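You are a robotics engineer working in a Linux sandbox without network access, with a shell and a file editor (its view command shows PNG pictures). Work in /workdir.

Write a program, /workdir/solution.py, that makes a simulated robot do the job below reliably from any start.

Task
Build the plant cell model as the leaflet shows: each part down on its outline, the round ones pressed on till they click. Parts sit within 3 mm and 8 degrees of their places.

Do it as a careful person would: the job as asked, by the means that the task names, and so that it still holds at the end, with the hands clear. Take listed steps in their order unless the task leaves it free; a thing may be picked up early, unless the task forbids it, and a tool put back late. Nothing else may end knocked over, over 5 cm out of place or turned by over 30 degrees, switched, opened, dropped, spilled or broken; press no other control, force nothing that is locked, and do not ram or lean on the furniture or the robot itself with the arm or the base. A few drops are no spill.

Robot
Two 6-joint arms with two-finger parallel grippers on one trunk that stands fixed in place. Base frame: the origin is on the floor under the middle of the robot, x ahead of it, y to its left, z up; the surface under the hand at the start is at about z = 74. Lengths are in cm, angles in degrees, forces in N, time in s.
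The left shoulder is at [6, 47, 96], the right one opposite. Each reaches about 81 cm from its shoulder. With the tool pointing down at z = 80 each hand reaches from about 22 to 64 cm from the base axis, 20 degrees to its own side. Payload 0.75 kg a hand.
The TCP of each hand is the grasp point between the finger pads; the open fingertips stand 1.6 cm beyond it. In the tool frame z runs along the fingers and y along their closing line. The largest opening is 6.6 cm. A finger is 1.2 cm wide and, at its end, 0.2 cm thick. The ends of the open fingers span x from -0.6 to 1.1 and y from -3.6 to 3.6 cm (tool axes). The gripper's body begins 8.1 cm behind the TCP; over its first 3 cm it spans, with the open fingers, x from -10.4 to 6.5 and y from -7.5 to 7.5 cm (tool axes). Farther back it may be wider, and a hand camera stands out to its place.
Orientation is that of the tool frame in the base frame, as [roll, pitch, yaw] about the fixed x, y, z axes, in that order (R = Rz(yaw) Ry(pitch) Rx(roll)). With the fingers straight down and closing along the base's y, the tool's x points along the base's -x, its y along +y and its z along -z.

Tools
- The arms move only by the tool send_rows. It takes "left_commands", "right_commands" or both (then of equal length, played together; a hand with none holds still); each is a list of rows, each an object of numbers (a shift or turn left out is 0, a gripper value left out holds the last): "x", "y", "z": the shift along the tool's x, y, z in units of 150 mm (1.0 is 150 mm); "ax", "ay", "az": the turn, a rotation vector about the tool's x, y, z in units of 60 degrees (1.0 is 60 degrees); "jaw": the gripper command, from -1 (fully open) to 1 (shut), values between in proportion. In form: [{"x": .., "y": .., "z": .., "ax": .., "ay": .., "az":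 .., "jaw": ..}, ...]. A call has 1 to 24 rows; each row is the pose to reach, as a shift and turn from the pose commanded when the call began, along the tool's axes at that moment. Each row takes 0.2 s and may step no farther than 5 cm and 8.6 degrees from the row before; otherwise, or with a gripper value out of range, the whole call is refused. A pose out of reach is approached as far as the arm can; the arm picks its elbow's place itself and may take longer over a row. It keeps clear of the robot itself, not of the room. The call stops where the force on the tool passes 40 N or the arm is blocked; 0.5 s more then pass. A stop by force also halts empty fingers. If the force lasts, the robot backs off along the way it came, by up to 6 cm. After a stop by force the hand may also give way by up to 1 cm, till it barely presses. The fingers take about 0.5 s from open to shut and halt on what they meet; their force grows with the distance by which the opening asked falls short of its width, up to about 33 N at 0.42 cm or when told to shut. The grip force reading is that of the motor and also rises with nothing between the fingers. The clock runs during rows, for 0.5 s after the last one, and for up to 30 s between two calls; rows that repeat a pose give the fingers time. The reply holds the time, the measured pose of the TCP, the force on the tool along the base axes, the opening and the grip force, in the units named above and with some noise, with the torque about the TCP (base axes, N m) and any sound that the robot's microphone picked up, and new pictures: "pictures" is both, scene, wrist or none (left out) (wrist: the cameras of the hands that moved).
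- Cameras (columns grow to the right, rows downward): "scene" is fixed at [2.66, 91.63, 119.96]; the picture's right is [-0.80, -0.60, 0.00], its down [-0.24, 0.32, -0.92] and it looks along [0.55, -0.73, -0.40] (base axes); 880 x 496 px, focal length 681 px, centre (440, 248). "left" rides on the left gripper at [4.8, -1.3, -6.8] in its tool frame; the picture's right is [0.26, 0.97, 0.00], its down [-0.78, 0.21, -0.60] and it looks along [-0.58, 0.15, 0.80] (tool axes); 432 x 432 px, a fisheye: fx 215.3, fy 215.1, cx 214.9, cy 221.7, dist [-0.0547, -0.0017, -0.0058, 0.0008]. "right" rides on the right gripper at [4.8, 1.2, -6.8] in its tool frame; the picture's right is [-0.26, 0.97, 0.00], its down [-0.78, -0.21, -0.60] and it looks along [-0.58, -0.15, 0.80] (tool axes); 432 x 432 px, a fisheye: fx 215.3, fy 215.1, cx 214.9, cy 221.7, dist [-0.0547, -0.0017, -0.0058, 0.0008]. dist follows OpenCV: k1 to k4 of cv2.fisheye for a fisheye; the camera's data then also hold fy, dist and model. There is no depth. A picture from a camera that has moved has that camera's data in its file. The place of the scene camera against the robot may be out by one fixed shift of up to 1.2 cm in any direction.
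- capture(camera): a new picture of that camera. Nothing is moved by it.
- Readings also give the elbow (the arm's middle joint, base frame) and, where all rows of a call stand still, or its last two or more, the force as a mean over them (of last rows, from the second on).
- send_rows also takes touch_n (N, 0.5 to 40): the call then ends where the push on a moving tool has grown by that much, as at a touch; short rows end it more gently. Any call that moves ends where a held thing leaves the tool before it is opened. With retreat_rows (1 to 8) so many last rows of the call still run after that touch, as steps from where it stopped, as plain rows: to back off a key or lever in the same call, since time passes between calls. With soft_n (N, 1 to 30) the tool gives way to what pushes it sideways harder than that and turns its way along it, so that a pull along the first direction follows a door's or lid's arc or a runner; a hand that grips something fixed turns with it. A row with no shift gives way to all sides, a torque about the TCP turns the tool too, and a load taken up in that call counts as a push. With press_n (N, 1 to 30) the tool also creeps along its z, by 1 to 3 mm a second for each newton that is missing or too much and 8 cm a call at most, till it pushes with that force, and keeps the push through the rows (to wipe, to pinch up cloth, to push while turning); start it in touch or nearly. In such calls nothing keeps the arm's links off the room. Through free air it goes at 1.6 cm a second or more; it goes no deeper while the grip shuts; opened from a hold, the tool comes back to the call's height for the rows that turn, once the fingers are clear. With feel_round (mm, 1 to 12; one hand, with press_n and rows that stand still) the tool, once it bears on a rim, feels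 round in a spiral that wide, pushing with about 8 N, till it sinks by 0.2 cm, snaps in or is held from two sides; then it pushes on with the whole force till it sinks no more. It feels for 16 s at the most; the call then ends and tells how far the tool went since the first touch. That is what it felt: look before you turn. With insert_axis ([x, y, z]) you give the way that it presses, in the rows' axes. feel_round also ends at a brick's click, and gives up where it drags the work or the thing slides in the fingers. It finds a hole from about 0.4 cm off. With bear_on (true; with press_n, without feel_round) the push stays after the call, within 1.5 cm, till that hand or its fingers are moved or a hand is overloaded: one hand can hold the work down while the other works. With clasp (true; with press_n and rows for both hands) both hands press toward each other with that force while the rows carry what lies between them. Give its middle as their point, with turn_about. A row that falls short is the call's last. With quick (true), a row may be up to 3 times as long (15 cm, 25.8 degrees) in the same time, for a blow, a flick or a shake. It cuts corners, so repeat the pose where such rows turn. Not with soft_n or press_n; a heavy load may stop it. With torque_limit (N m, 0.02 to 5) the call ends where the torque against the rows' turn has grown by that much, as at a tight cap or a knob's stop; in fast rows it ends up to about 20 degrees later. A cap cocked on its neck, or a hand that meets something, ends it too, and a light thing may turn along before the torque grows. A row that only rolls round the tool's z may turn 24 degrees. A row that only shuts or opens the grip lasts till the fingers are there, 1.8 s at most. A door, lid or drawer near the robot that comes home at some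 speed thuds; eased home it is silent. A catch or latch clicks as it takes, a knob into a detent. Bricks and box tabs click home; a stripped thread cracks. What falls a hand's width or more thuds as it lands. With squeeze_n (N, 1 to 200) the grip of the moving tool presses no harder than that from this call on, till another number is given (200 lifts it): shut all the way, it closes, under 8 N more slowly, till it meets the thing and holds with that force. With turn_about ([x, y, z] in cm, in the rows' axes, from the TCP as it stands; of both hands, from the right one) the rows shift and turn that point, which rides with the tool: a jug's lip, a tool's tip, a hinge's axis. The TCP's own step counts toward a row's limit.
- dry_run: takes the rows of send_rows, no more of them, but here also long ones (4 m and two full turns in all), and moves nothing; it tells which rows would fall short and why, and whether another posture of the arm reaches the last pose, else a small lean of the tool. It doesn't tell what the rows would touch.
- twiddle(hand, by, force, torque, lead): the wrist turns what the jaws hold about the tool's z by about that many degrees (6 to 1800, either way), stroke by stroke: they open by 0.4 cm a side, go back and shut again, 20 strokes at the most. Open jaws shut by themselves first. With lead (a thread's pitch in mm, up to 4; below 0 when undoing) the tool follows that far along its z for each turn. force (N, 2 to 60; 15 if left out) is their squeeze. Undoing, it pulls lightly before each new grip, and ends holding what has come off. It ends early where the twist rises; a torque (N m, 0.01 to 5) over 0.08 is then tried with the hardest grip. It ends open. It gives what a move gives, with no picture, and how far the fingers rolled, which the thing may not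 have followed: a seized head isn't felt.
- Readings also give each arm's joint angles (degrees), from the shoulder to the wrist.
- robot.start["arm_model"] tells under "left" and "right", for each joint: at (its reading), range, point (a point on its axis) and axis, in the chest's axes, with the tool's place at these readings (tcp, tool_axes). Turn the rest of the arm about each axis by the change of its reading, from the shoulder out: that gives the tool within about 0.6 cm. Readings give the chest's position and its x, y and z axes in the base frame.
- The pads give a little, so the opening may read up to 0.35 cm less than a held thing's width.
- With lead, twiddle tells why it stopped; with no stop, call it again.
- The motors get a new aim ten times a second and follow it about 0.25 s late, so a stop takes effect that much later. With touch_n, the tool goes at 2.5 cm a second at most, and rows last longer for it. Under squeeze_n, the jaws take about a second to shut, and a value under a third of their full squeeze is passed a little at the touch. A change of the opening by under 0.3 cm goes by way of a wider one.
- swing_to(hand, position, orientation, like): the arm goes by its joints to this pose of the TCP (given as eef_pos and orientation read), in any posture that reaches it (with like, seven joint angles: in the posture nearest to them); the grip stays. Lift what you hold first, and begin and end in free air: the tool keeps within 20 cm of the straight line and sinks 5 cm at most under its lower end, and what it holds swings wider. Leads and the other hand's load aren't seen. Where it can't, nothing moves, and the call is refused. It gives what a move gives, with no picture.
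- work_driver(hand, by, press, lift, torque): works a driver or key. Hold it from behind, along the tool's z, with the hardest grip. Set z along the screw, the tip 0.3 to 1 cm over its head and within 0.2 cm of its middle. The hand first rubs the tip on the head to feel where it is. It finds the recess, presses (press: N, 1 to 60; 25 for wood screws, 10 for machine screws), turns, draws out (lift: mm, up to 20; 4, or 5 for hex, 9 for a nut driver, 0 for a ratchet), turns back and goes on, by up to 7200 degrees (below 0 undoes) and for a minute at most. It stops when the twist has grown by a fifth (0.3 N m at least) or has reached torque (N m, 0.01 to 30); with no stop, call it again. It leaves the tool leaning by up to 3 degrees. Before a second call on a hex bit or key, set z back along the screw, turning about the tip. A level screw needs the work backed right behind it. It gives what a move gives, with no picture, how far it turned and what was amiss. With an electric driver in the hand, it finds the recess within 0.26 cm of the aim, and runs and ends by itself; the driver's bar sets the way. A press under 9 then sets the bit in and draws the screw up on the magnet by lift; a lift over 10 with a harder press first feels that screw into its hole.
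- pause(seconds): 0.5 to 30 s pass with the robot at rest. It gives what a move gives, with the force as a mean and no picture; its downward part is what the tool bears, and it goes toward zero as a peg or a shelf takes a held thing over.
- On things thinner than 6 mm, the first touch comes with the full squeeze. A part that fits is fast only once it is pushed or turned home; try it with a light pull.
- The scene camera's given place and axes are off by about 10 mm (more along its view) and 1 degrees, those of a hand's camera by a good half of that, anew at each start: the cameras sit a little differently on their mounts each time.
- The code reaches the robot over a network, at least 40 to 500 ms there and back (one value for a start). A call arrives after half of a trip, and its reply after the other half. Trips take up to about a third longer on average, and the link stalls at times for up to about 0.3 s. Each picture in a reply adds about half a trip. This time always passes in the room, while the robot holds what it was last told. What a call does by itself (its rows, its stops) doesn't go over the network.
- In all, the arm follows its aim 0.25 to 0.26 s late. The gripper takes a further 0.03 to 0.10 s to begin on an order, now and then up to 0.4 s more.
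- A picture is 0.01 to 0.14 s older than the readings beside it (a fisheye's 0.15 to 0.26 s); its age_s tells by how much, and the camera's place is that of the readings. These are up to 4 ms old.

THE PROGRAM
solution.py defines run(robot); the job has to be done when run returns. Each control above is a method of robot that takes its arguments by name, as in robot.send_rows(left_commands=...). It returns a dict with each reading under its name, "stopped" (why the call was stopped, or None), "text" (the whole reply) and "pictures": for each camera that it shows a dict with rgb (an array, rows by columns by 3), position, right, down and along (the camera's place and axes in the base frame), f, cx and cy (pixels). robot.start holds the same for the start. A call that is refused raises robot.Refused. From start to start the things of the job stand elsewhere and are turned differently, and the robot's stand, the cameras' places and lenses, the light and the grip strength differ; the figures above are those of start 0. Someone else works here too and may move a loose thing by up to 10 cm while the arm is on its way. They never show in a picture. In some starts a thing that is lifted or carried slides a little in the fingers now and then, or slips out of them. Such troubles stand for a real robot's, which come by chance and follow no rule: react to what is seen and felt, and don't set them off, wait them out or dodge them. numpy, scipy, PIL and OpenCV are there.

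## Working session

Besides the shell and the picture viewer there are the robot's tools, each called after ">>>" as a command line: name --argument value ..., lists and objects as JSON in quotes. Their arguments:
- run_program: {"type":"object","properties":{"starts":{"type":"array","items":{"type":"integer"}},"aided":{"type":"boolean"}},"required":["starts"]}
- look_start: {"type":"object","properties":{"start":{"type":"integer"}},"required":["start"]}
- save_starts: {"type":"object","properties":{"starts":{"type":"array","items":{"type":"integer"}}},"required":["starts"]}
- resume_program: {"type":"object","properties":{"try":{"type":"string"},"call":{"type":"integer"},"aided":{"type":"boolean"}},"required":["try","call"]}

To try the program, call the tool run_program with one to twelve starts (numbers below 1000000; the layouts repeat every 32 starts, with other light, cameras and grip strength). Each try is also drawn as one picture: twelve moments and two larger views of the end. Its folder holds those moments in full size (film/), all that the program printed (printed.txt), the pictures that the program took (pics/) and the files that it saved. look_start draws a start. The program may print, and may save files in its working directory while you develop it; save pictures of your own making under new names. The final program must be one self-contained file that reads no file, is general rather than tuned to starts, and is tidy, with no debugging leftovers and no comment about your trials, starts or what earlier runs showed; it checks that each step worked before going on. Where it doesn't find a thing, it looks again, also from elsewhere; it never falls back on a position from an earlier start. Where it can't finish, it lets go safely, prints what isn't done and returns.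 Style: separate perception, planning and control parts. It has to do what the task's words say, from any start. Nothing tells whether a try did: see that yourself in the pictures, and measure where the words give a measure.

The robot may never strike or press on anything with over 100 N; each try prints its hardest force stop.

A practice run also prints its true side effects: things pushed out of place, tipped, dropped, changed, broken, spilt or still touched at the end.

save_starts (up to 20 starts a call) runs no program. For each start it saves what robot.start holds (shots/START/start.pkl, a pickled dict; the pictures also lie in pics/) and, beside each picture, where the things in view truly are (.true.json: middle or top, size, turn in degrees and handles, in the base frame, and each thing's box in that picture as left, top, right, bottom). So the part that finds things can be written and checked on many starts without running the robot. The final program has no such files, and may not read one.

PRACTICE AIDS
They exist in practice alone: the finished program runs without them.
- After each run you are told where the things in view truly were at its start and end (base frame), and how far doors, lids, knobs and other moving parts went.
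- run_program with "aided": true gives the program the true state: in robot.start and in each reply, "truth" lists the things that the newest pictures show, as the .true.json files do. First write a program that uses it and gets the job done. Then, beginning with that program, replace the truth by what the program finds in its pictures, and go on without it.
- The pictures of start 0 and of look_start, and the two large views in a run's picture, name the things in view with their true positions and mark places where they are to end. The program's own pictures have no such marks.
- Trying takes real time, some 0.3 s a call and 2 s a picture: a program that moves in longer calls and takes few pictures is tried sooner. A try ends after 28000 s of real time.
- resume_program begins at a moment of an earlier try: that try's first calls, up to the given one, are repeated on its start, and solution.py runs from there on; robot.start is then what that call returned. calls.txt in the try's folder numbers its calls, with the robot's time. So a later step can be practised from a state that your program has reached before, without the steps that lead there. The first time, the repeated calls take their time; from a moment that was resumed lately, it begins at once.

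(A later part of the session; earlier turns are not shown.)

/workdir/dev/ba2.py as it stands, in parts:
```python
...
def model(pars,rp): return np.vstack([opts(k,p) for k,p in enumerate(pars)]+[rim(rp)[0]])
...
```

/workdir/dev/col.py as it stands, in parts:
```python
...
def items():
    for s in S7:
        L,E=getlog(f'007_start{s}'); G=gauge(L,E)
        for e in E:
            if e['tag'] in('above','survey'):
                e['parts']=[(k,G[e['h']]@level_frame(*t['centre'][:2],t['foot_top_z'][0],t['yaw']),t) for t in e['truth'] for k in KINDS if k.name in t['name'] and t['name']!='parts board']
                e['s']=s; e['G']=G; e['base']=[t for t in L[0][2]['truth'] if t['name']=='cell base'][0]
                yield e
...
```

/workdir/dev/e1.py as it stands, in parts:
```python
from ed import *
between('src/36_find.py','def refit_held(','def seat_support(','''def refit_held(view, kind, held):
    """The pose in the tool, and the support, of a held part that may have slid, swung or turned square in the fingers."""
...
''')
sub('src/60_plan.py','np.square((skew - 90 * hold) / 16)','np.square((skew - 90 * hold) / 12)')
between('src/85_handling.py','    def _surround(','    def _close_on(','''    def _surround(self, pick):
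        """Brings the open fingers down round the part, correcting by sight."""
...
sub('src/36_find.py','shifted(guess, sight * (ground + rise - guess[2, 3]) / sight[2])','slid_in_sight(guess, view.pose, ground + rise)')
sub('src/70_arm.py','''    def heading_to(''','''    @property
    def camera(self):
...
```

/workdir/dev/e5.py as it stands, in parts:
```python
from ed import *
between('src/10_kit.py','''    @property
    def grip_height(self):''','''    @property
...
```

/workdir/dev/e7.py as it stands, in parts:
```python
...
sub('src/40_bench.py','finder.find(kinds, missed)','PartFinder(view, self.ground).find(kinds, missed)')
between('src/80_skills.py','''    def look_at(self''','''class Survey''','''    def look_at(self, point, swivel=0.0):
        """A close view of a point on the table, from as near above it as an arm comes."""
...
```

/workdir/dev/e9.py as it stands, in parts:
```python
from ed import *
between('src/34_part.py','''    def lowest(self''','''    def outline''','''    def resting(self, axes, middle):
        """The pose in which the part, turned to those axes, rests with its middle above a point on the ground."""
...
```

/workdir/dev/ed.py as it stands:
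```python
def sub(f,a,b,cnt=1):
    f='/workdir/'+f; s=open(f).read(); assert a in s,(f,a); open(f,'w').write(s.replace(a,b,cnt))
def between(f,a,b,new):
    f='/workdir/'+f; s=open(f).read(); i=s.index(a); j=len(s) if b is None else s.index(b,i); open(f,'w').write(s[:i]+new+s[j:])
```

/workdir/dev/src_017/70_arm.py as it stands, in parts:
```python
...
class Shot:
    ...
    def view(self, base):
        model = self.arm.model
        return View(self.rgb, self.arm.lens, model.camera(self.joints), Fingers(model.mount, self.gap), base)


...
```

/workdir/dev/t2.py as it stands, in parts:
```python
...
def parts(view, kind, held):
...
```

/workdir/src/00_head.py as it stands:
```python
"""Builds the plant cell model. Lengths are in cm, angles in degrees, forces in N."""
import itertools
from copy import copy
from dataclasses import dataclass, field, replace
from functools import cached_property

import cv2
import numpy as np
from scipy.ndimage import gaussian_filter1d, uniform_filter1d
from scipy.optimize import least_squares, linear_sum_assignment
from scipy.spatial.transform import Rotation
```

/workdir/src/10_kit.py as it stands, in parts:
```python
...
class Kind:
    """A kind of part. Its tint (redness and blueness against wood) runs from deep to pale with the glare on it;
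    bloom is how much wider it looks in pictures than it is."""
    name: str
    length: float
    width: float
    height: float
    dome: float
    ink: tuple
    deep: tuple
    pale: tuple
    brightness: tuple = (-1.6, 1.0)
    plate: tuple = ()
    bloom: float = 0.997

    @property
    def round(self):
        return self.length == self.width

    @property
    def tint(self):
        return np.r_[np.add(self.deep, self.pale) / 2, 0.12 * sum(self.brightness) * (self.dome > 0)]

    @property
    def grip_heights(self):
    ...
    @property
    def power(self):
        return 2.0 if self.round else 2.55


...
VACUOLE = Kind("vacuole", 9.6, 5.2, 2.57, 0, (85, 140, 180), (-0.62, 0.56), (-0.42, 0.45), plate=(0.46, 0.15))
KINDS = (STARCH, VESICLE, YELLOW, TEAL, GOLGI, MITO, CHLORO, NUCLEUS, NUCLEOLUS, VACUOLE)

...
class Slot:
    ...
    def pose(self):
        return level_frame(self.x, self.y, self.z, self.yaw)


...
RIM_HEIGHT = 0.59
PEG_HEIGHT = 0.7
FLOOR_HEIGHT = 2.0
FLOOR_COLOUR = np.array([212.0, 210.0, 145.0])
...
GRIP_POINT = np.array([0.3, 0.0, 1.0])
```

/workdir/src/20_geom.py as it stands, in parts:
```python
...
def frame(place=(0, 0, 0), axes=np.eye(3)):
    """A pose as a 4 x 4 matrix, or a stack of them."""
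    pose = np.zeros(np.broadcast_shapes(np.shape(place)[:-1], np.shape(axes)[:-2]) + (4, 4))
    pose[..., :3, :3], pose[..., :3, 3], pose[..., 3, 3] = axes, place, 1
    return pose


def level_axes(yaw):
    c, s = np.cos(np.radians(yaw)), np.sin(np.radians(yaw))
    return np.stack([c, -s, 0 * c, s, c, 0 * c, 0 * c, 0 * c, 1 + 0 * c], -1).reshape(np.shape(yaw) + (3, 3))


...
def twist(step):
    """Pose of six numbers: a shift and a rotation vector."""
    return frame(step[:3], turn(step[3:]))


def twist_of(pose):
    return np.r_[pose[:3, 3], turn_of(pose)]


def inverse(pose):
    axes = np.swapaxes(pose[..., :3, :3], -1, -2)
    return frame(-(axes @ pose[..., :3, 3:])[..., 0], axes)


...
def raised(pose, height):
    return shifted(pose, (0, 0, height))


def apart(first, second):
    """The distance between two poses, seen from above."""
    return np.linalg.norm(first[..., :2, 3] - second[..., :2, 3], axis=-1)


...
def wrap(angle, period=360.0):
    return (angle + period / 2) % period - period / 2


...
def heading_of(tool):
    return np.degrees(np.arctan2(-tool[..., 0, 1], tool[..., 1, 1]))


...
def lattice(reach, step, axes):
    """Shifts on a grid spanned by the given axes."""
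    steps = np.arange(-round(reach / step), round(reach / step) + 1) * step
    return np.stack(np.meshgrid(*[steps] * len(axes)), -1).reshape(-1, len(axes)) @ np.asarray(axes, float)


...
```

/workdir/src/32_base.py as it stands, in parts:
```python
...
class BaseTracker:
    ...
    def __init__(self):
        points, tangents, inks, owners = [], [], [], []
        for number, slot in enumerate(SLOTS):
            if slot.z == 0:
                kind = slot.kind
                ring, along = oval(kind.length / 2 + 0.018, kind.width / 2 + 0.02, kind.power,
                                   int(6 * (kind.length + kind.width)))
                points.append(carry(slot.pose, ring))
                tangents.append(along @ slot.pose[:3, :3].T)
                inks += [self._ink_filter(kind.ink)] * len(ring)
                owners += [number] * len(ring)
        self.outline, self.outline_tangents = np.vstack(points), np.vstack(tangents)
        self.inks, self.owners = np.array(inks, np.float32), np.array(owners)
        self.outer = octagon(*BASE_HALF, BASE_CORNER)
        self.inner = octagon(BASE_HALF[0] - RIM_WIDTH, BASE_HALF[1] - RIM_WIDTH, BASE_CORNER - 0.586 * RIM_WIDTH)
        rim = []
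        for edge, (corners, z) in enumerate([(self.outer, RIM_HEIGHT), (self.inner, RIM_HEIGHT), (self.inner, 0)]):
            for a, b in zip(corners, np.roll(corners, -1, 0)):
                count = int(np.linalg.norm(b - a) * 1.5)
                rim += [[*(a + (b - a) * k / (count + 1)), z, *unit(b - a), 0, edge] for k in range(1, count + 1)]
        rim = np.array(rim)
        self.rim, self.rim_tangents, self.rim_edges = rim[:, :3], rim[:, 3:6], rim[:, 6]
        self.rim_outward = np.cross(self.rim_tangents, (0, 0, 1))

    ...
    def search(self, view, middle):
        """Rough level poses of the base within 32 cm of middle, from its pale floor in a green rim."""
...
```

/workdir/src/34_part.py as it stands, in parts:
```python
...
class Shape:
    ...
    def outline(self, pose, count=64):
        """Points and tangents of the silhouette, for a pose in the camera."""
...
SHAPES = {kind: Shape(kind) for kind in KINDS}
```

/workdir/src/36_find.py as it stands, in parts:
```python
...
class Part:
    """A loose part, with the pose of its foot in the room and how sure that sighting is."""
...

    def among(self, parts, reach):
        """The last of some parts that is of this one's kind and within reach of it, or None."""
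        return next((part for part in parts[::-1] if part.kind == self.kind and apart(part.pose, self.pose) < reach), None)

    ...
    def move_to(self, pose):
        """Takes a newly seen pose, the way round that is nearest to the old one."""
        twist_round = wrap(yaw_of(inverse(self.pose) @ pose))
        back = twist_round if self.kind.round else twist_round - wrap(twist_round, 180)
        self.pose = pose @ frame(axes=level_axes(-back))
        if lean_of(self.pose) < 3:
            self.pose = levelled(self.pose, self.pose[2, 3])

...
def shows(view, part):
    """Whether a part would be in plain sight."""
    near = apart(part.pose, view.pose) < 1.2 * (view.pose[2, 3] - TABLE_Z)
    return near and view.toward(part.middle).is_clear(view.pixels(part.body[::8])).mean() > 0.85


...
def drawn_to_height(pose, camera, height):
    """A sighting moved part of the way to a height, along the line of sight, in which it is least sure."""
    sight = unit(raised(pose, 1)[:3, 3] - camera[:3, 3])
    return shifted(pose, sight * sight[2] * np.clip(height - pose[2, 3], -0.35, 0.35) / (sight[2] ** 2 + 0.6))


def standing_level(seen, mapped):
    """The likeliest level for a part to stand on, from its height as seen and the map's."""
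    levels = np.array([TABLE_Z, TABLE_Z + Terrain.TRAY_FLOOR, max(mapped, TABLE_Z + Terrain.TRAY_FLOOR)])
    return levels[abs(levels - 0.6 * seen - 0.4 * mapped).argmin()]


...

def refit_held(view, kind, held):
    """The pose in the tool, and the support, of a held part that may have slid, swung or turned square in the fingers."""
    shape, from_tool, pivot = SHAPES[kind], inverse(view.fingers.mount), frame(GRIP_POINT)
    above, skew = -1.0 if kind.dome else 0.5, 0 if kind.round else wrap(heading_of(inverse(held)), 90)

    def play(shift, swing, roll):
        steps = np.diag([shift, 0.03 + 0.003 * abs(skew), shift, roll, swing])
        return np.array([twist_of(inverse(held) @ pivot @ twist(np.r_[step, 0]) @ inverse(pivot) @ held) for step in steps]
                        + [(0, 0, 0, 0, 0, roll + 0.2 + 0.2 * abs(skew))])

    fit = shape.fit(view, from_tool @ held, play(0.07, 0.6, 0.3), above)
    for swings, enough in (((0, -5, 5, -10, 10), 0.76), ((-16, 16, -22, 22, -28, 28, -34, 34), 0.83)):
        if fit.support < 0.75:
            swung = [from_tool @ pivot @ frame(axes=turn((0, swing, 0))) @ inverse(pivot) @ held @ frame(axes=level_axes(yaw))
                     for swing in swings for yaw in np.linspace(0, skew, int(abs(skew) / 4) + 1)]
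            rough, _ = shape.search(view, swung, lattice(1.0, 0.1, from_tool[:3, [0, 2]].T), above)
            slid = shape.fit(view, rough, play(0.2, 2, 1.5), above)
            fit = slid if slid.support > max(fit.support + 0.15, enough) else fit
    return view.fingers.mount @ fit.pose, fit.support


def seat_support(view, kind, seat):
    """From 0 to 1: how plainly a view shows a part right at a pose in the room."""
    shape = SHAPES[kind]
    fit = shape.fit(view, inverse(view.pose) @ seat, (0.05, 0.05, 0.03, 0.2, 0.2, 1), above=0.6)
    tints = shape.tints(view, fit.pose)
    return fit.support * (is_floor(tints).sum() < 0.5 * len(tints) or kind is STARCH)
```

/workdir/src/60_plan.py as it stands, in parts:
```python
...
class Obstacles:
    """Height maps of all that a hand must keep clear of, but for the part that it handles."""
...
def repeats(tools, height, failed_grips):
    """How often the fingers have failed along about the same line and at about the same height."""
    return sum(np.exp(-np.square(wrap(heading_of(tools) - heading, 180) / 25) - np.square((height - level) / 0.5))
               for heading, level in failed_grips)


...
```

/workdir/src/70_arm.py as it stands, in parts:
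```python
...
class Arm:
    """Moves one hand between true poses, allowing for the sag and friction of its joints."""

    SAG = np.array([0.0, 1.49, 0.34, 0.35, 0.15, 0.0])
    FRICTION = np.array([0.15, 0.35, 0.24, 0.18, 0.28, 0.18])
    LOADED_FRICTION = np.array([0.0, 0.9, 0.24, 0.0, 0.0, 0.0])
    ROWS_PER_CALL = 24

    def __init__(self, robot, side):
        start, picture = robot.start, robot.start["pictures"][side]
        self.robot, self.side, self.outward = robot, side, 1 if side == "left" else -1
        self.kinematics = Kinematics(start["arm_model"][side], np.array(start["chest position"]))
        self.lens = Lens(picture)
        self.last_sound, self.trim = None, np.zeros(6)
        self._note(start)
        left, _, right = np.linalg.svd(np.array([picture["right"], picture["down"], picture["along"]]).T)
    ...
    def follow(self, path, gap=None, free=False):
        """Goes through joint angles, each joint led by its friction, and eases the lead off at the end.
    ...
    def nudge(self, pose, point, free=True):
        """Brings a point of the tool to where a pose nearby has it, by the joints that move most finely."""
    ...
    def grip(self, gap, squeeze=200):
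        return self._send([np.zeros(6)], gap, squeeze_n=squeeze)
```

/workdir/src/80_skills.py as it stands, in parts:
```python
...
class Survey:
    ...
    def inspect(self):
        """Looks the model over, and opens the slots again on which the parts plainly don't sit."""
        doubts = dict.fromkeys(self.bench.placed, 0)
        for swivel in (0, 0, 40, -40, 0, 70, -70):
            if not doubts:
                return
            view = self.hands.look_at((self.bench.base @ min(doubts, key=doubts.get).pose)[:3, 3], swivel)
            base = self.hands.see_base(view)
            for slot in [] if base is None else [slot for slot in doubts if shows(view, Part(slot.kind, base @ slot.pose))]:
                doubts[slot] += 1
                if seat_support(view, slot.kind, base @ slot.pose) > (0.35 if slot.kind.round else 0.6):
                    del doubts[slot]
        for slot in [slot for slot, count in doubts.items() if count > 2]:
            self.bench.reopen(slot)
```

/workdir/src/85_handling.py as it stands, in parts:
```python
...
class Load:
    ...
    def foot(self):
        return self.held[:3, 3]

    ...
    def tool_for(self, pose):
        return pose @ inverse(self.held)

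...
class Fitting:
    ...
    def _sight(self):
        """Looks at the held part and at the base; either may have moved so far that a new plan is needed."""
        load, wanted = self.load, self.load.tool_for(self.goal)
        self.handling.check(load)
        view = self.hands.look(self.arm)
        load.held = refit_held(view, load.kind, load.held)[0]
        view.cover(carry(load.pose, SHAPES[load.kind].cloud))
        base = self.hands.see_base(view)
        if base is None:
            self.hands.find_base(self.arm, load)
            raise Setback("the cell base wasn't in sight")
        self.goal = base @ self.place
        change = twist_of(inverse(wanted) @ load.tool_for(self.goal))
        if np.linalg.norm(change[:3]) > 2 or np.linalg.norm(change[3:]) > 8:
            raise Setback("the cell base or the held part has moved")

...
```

```bash
cd /workdir/runs; p(){ echo "== $1"; awk -v a=$2 -v b=$3 '$1>=a && $1<=b' $1/log.txt | cut -c1-150; }; p 020_start133 150 176; p 020_start143 92 116; p 020_start16 77 125; p 020_start20 142 180
```

```text
== 020_start133
 150  314     seat 0.92
 150  314   OK 3 
 150  314 TAKE teal reticulum left (36.9,49.4,74.26 y134 l0) h-46 t0 skew 0 gap 4.2/0.62 cost 0.2
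 154  323     stand _surround [-0.03 -0.    0.03 -0.02] 0.99 (36.9,49.6,74.07 y134 l0) 
 156  326     stand _close_on [-0.45 -0.19 -0.4  -2.1 ] 0.70 (37.4,49.4,73.64 y132 l0) 
 158  330 SETBACK take the grip on the teal reticulum didn't hold
 158  330 TAKE teal reticulum left (37.4,49.4,73.64 y132 l0) h-48 t0 skew 0 gap 4.2/0.62 cost 2.3
 163  336     stand _surround [-0.01 -0.03  0.    0.01] 0.99 (36.9,49.7,74.07 y135 l0) 
 165  339     stand _close_on [-0.42 -0.19 -0.37 -2.09] 0.67 (37.4,49.5,73.67 y132 l0) 
 167  343 SETBACK take the grip on the teal reticulum didn't hold
 167  343 TAKE teal reticulum left (37.4,49.5,73.67 y132 l0) h-48 t0 skew 0 gap 4.2/1.2 cost 3.7
 171  349     stand _surround [-0.02  0.01  0.02  0.03] 1.00 (37.0,49.7,74.07 y135 l0) 
 173  352     stand _close_on [ 0.02 -0.02  0.07  0.27] 1.00 (37.0,49.7,74.10 y135 l0) 
 174  355   held [0.29 0.02 2.78] gap 2.07
 174  355 FIT 4 h-4 t0
 176  360     inhand [-0.   -0.   -0.01  0.01  0.01 -0.02] 1.00
 176  360     sight [ 0.18  0.03  3.29  0.12 -0.12  0.01] 312 0.94
== 020_start143
 100  222    ! send_rows the held thing left the tool; the commanded pose i 
 104  226 SETBACK pull_base the cell base didn't come along
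 104  226 pull 15.7 left []
== 020_start16
  77  176   OK 0 
  77  176 TAKE vesicle right (64.0,-23.4,73.87 y-10 l0) h170 t20 skew 0 gap 2.7/0.38 cost 2.0
  81  183     stand _surround [-0.03 -0.01  0.11  0.09] 0.89 (63.7,-23.4,73.82 y-10 l0) 
  83  185     stand _close_on [ 0.   -0.04  0.05  0.06] 0.97 (63.7,-23.5,73.98 y-10 l0) 
  84  186   held [0.07 0.04 1.81] gap 1.52
  84  186 FIT 1 h-174 t20
  86  190     inhand [-0.13  0.07 -0.22  0.6   6.    0.17] 0.90
  86  190     sight [-0.24 -0.07  2.97  0.59  5.86 -0.03] 422 0.91
  90  197     settle [-0.02 -0.04 -0.04]
  91  197     inhand [-0.11  0.01 -0.04 -0.15  6.17 -0.16] 0.87
  91  197     sight [ 0.02  0.13  1.22 -0.26  6.14 -0.2 ] 382 0.92
  95  203     settle [-0.02 -0.14 -0.29]
  96  203     inhand [-0.08  0.02  0.05  0.89  4.45  0.45] 0.85
  96  203     sight [0.01 0.02 0.97 0.31 4.56 0.34] 389 0.92
 100  209     settle [0.   0.09 0.01]
 101  209     inhand [  0.3   -0.    -0.03  -0.56 -16.13   0.06] 0.88
 101  209 SETBACK _sight the cell base or the held part has moved
 101  209 FIT 1 h-174 t20
 103  212     inhand [-0.18  0.01  0.02  0.9   9.31  0.05] 1.00
 103  212 SETBACK _sight the cell base or the held part has moved
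 103  212 FIT 1 h-159 t30
 105  214     inhand [ 0.01 -0.02  0.06 -0.01 -0.03 -0.  ] 0.92
 105  214     sight [ 0.01 -0.01  3.3   0.22 -0.22  0.  ] 423 0.91
 107  218     settle [-0.04 -0.03 -0.03]
 108  218     inhand [ 0.01  0.01  0.01  0.    0.13 -0.  ] 0.77
 108  218     sight [ 0.12  0.12  1.26 -0.03  0.45 -0.09] 380 0.89
 108  218     hover [-0.04  0.01 -0.  ]
 109  220     lower 1 [-0.21  0.01  0.22] [4.4, 8.4, -1.4]
 110  222     lower 0 [-0.06  0.08 -0.12] [-1.1, -0.2, 1.9]
 111  224    ! send_rows it sank and bears again, or is held from two sides snap
 111  224     feel 12 [[0.09, 0.0, -0.04]]
 113  228   OK 1 
 113  228 TAKE vesicle left (40.7,16.7,74.23 y0 l0) h-15 t10 skew -0 gap 2.7/0.58 cost 3.4
 121  246     stand _surround [0.01 0.06 0.02 0.47] 0.83 (40.7,16.4,74.62 y1 l0) 
 123  250     settle [-0.03 -0.12  0.11]
 124  250     stand _surround [-0.1  -0.02  0.08  5.29] 0.88 (40.6,16.4,74.69 y5 l0) 
== 020_start20
 142  311   OK 2 
 142  311 TAKE yellow reticulum left (75.0,31.2,74.43 y158 l0) h-22 t40 skew 0 gap 3.9/0.62 cost 6.7
 148  325     stand _surround [ 0.07  0.   -0.03 -0.36] 0.80 (75.3,31.6,73.74 y151 l0) 
 150  328     settle [ 0.28 -0.    0.56]
 151  328     stand _surround [-0.16 -0.03 -0.02  0.01] 0.86 (75.4,31.6,73.78 y151 l0) 
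 153  332     settle [ 0.15 -0.09  0.44]
 154  332     stand _surround [ 0.02  0.02 -0.01  0.23] 0.84 (75.3,31.6,73.78 y151 l0) 
 156  336     settle [ 0.16 -0.13  0.18]
 157  336     stand _surround [-0.   -0.   -0.02 -0.19] 0.84 (75.3,31.6,73.76 y151 l0) 
 159  339     stand _close_on [-0.35 -0.13 -0.16  1.29] 0.80 (75.7,31.6,73.60 y152 l0) 
 161  342 SETBACK take the grip on the yellow reticulum didn't hold
 161  342 TAKE yellow reticulum left (75.7,31.6,73.60 y152 l0) h-28 t45 skew 0 gap 3.9/1.2 cost 11.2
 165  348     stand _surround [0.03 0.04 0.   0.51] 0.76 (75.4,31.7,73.74 y151 l0) 
 167  351     stand _close_on [-0.31 -0.14 -0.15  1.87] 0.75 (75.7,31.7,73.62 y153 l0) 
 168  353   held [1.37 0.14 2.56] gap 1.79
 168  353 SET (52.0,28.0,74.83 y-105 l6) h73 t39
 173  367 TAKE yellow reticulum left (52.0,28.0,74.60 y-105 l0) h-105 t0 skew 0 gap 3.9/0.62 cost 0.0
 178  380     stand _surround [ 0.02 -0.02 -0.03 -0.22] 0.91 (52.2,28.0,74.49 y-107 l0) 
 180  383     stand _close_on [ 0.01  0.03 -0.02 -0.09] 1.00 (52.2,28.0,74.53 y-107 l0) 
```

```bash
cd /workdir; cat > dev/lint.py <<'E'
import ast,re,collections,sys
src=open('/workdir/final.py').read(); tree=ast.parse(src)
words=collections.Counter()
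for n in ast.walk(tree):
    if isinstance(n,ast.Name) and isinstance(n.ctx,ast.Load): words[n.id]+=1
    elif isinstance(n,ast.Attribute) and isinstance(n.ctx,ast.Load): words[n.attr]+=1
for n in ast.walk(tree):
    if isinstance(n,(ast.FunctionDef,ast.ClassDef)) and not words[n.name] and not n.name.startswith('__') and n.name!='run': print('unused def',n.name,n.lineno)
    if isinstance(n,(ast.Import,ast.ImportFrom)):
        for a in n.names:
            if not words[(a.asname or a.name)]: print('unused import',a.name)
    if isinstance(n,ast.Attribute) and isinstance(n.ctx,ast.Store) and not words[n.attr]: print('unused attr',n.attr,n.lineno)
    if isinstance(n,(ast.Module,ast.ClassDef)):
        for b in n.body:
            if isinstance(b,(ast.Assign,ast.AnnAssign)):
                for t in ast.walk(b):
                    if isinstance(t,ast.Name) and isinstance(t.ctx,ast.Store) and not words[t.id]: print('unused const',t.id,b.lineno)
    if isinstance(n,ast.FunctionDef):
        loads={m.id for m in ast.walk(n) if isinstance(m,ast.Name) and isinstance(m.ctx,ast.Load)}
        for m in ast.walk(n):
            if isinstance(m,ast.Name) and isinstance(m.ctx,ast.Store) and m.id not in loads and m.id!='_': print('unused local',m.id,m.lineno)
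        for a in n.args.args:
            if a.arg not in loads and a.arg!='self': print('unused arg',a.arg,n.name,n.lineno)
        if n.end_lineno-n.lineno>28: print('long',n.name,n.end_lineno-n.lineno)
L=src.split('\n'); print('lines',len(L),'over120:',[(i+1,len(l)) for i,l in enumerate(L) if len(l)>120])
print('no docstring:',[n.name for n in ast.walk(tree) if isinstance(n,ast.ClassDef) and not ast.get_docstring(n)])
print([l.strip() for l in L if '#' in l and '=====' not in l])
E
python3 dev/lint.py
```

```text
unused const PEG_HEIGHT 101
unused import uniform_filter1d
unused import least_squares
unused const INNER_FOOT 487
lines 2368 over120: [(58, 123), (66, 121), (744, 123), (808, 121), (899, 122), (905, 123), (911, 126), (1265, 125), (1286, 121), (1420, 123), (1564, 121), (1640, 123), (1692, 129), (1953, 124), (2048, 127), (2209, 130)]
no docstring: []
['# The kit, as the leaflet shows it', '# Geometry', '# Perception: pictures', '# Perception: the cell base', '# Perception: the parts', '# Perception: the table', '# Perception: what is known of the table', "# The arms' geometry and its calibration", '# Planning', '# Control: one arm', '# Control: looking round', '# Control: handling the parts', '# The job']
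```

```bash
cd /workdir; for n in 58 66 744 808 899 905 911 1265 1286 1420 1564 1640 1692 1953 2048 2209; do sed -n "${n}p" final.py; done
```

```text
STARCH = Kind("starch grain", 2.2, 2.2, 2.04, 1.05, (225, 222, 195), (-0.1, 0.15), (-0.17, 0.28), (-0.4, 1.0), bloom=1.012)
NUCLEOLUS = Kind("nucleolus", 1.8, 1.8, 1.76, 0.82, (30, 25, 35), (0.02, 0.16), (-0.05, 0.37), (-2.5, -0.6), bloom=0.975)
        return next((part for part in parts[::-1] if part.kind == self.kind and apart(part.pose, self.pose) < reach), None)
        peaks = (contrast >= cv2.dilate(contrast, np.ones((size, size)))) & (contrast > 0.12 * np.linalg.norm(kind.tint))
    """The pose in the tool, and the support, of a held part that may have slid, swung or turned square in the fingers."""
        return np.array([twist_of(inverse(held) @ pivot @ twist(np.r_[step, 0]) @ inverse(pivot) @ held) for step in steps]
            swung = [from_tool @ pivot @ frame(axes=turn((0, swing, 0))) @ inverse(pivot) @ held @ frame(axes=level_axes(yaw))
            checks += [(self.kit, fingers, 0.1, 10), (self.terrain.heights, fingers, 0.15, 10), (self.rims, fingers, 0.3, 3)]
    corners = np.array([[x, y, -8.1] for x in (-10.4, 6.5) for y in (-7, 7)] + [[5.5, 0, -6.3], [0, 5, -3], [0, -5, -3]])
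            extra = height_cost + hold + np.square((skew - 90 * hold) / 12) + 2 * repeats(tools, height, part.failed_grips)
    """The loose part that suits a slot best, given the other open slots of its kind; first one that lies on the base."""
        rows = [dict(zip(("x", "y", "z", "ax", "ay", "az"), (step / (15, 15, 15, 60, 60, 60)).tolist())) for step in steps]
        return self.follow([self.joints + share * change for share in np.linspace(0, 1, int(distance / 0.3) + 2)[1:]], free=free)
            for slot in [] if base is None else [slot for slot in doubts if shows(view, Part(slot.kind, base @ slot.pose))]:
            part.move_to(drawn_to_height(pose, arm.camera, part.pose[2, 3] if attempt else standing_level(pose[2, 3], ground)))
        self.arm.nudge(self.load.tool_for(raised(self.goal, -0.4 if self.slot.kind.round else -0.25)), self.load.foot, free=False)
```

```bash
cd /workdir/dev; python3 - <<'E'
from ed import *
sub('src/00_head.py','from scipy.ndimage import gaussian_filter1d, uniform_filter1d','from scipy.ndimage import gaussian_filter1d')
sub('src/00_head.py','from scipy.optimize import least_squares, linear_sum_assignment','from scipy.optimize import linear_sum_assignment')
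sub('src/00_head.py','''"""Builds the plant cell model. Lengths are in cm, angles in degrees, forces in N."""''','''"""Builds the plant cell model in the leaflet's order, by sight of the two hand cameras.

The arms are first calibrated on the cell base and the table is mapped. The base is drawn nearer if its slots are hard
to reach. Each part is then taken, lined up over its outline, lowered onto its rib or pressed onto its peg, and checked.

Lengths are in cm, angles in degrees, forces in N. Poses are 4 x 4 matrices, in the robot's base frame unless said
otherwise; "the base" is the cell base, and a part's frame lies in its foot.
"""''')
sub('src/10_kit.py','PEG_HEIGHT = 0.7\n','')
between('src/10_kit.py','STARCH = Kind(','KINDS = (','''STARCH = Kind("starch grain", 2.2, 2.2, 2.04, dome=1.05, bloom=1.012,
              ink=(225, 222, 195), deep=(-0.1, 0.15), pale=(-0.17, 0.28), brightness=(-0.4, 1.0))
VESICLE = Kind("vesicle", 1.6, 1.6, 1.84, dome=0.73, bloom=0.99,
               ink=(175, 55, 40), deep=(0.82, 0.12), pale=(0.64, -0.06))
YELLOW = Kind("yellow reticulum", 4.4, 1.9, 1.73, ink=(220, 185, 55), deep=(0.06, -1.1), pale=(-0.02, -0.28))
TEAL = Kind("teal reticulum", 5.7, 2.2, 1.79, ink=(45, 120, 110), deep=(-0.85, 0.26), pale=(-0.52, 0.27))
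GOLGI = Kind("golgi body", 4.7, 2.7, 1.8, ink=(210, 115, 130), deep=(0.33, 0.43), pale=(0.13, 0.44))
MITO = Kind("mitochondrion", 3.3, 1.7, 1.72, ink=(215, 125, 45), deep=(0.42, -0.62), pale=(0.07, 0.04))
CHLORO = Kind("chloroplast", 4.0, 2.1, 1.72, ink=(70, 135, 50), deep=(-0.8, -0.45), pale=(-0.48, 0.04))
NUCLEUS = Kind("nucleus", 5.0, 5.0, 2.2, plate=(0.47, 0.3), ink=(110, 65, 125), deep=(0.12, 0.75), pale=(-0.04, 0.57))
NUCLEOLUS = Kind("nucleolus", 1.8, 1.8, 1.76, dome=0.82, bloom=0.975,
                 ink=(30, 25, 35), deep=(0.02, 0.16), pale=(-0.05, 0.37), brightness=(-2.5, -0.6))
VACUOLE = Kind("vacuole", 9.6, 5.2, 2.57, plate=(0.46, 0.15),
               ink=(85, 140, 180), deep=(-0.62, 0.56), pale=(-0.42, 0.45))
''')
between('src/10_kit.py','    """A kind of part.','    @property\n    def round','''    """A kind of part, with the height of its dome or the border and step of the plate on its top.

    Ink is the colour of its printed outline. Its tint (redness and blueness against wood) runs from deep to pale with
    the glare on it; bloom is how much wider it looks in pictures than it is.
    """
    name: str
    length: float
    width: float
    height: float
    ink: tuple
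    deep: tuple
    pale: tuple
    brightness: tuple = (-1.6, 1.0)
    dome: float = 0.0
    plate: tuple = ()
    bloom: float = 0.997

''')
sub('src/10_kit.py','''    def power(self):
        return''','''    def power(self):
        """The exponent of the superellipse that is its outline."""
        return''')
sub('src/32_base.py','''        for edge, (corners, z) in enumerate([(self.outer, RIM_HEIGHT), (self.inner, RIM_HEIGHT), (self.inner, 0)]):''','''        for edge, corners, z in ((self.OUTER, self.outer, RIM_HEIGHT), (self.INNER_TOP, self.inner, RIM_HEIGHT),
                                 (self.INNER_FOOT, self.inner, 0)):''')
sub('src/36_find.py' if 'def among' in open('/workdir/src/36_find.py').read() else 'src/34_part.py','''        return next((part for part in parts[::-1] if part.kind == self.kind and apart(part.pose, self.pose) < reach), None)''','''        near = [part for part in parts if part.kind == self.kind and apart(part.pose, self.pose) < reach]
        return near[-1] if near else None''')
sub('src/36_find.py','''        peaks = (contrast >= cv2.dilate(contrast, np.ones((size, size)))) & (contrast > 0.12 * np.linalg.norm(kind.tint))''','''        peaks = contrast >= np.maximum(cv2.dilate(contrast, np.ones((size, size))), 0.12 * np.linalg.norm(kind.tint))''')
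between('src/36_find.py','def refit_held','def seat_support','''def refit_held(view, kind, held):
    """The pose in the tool, and the support, of a held part that may have slid, swung or turned square in the grip."""
    shape, from_tool, pivot = SHAPES[kind], inverse(view.fingers.mount), frame(GRIP_POINT)
    above, skew = -1.0 if kind.dome else 0.5, 0 if kind.round else wrap(heading_of(inverse(held)), 90)

    def moved(step):
        return pivot @ twist(step) @ inverse(pivot) @ held

    def play(shift, swing, roll):
        steps = np.diag([shift, 0.03 + 0.003 * abs(skew), shift, roll, swing, 0])[:5]
        return np.array([twist_of(inverse(held) @ moved(step)) for step in steps]
                        + [(0, 0, 0, 0, 0, roll + 0.2 + 0.2 * abs(skew))])

    fit = shape.fit(view, from_tool @ held, play(0.07, 0.6, 0.3), above)
    for swings, enough in (((0, -5, 5, -10, 10), 0.76), ((-16, 16, -22, 22, -28, 28, -34, 34), 0.83)):
        if fit.support < 0.75:
            swung = [from_tool @ moved((0, 0, 0, 0, swing, 0)) @ frame(axes=level_axes(yaw))
                     for swing in swings for yaw in np.linspace(0, skew, int(abs(skew) / 4) + 1)]
            rough, _ = shape.search(view, swung, lattice(1.0, 0.1, from_tool[:3, [0, 2]].T), above)
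            slid = shape.fit(view, rough, play(0.2, 2, 1.5), above)
            fit = slid if slid.support > max(fit.support + 0.15, enough) else fit
    return view.fingers.mount @ fit.pose, fit.support


''')
sub('src/60_plan.py','''            checks += [(self.kit, fingers, 0.1, 10), (self.terrain.heights, fingers, 0.15, 10), (self.rims, fingers, 0.3, 3)]''','''            checks += [(self.kit, fingers, 0.1, 10), (self.terrain.heights, fingers, 0.15, 10),
                       (self.rims, fingers, 0.3, 3)]''')
sub('src/60_plan.py','''    corners = np.array([[x, y, -8.1] for x in (-10.4, 6.5) for y in (-7, 7)] + [[5.5, 0, -6.3], [0, 5, -3], [0, -5, -3]])
''','''    corners = np.vstack([Obstacles.BODY, [[0, 5, -3], [0, -5, -3]]])
''')
sub('src/60_plan.py','''            extra = height_cost + hold + np.square((skew - 90 * hold) / 12) + 2 * repeats(tools, height, part.failed_grips)''','''            extra = (height_cost + hold + np.square((skew - 90 * hold) / 12)
                     + 2 * repeats(tools, height, part.failed_grips))''')
sub('src/60_plan.py','''"""The loose part that suits a slot best, given the other open slots of its kind; first one that lies on the base."""''','''"""The loose part that suits a slot best, given its kind's other open slots; one on the base comes first."""''')
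sub('src/70_arm.py','''        rows = [dict(zip(("x", "y", "z", "ax", "ay", "az"), (step / (15, 15, 15, 60, 60, 60)).tolist())) for step in steps]''','''        rows = [{key: float(value / size) for (key, size), value in zip(self.ROW_UNITS.items(), step)}
                for step in steps]''')
sub('src/70_arm.py','''    ROWS_PER_CALL = 24
''','''    ROW_UNITS = {"x": 15, "y": 15, "z": 15, "ax": 60, "ay": 60, "az": 60}
    ROWS_PER_CALL = 24
''')
sub('src/70_arm.py','''        return self.follow([self.joints + share * change for share in np.linspace(0, 1, int(distance / 0.3) + 2)[1:]], free=free)''','''        shares = np.linspace(0, 1, int(distance / 0.3) + 2)[1:]
        return self.follow([self.joints + share * change for share in shares], free=free)''')
between('src/80_skills.py','''            for slot in [] if base is None''','''        for slot in [slot for slot, count''','''            if base is None:
                continue
            for slot in [slot for slot in doubts if shows(view, Part(slot.kind, base @ slot.pose))]:
                doubts[slot] += 1
                if seat_support(view, slot.kind, base @ slot.pose) > (0.35 if slot.kind.round else 0.6):
                    del doubts[slot]
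''')
sub('src/85_handling.py','''            part.move_to(drawn_to_height(pose, arm.camera, part.pose[2, 3] if attempt else standing_level(pose[2, 3], ground)))''','''            level = part.pose[2, 3] if attempt else standing_level(pose[2, 3], ground)
            part.move_to(drawn_to_height(pose, arm.camera, level))''')
sub('src/85_handling.py','''        self.arm.nudge(self.load.tool_for(raised(self.goal, -0.4 if self.slot.kind.round else -0.25)), self.load.foot, free=False)''','''        home = raised(self.goal, -0.4 if self.slot.kind.round else -0.25)
        self.arm.nudge(self.load.tool_for(home), self.load.foot, free=False)''')
E
cd ..; ./mk.sh; python3 dev/lint.py
```

```text
2482 solution.py
lines 2396 over120: []
no docstring: []
['# The kit, as the leaflet shows it', '# Geometry', '# Perception: pictures', '# Perception: the cell base', '# Perception: the parts', '# Perception: the table', '# Perception: what is known of the table', "# The arms' geometry and its calibration", '# Planning', '# Control: one arm', '# Control: looking round', '# Control: handling the parts', '# The job']
```

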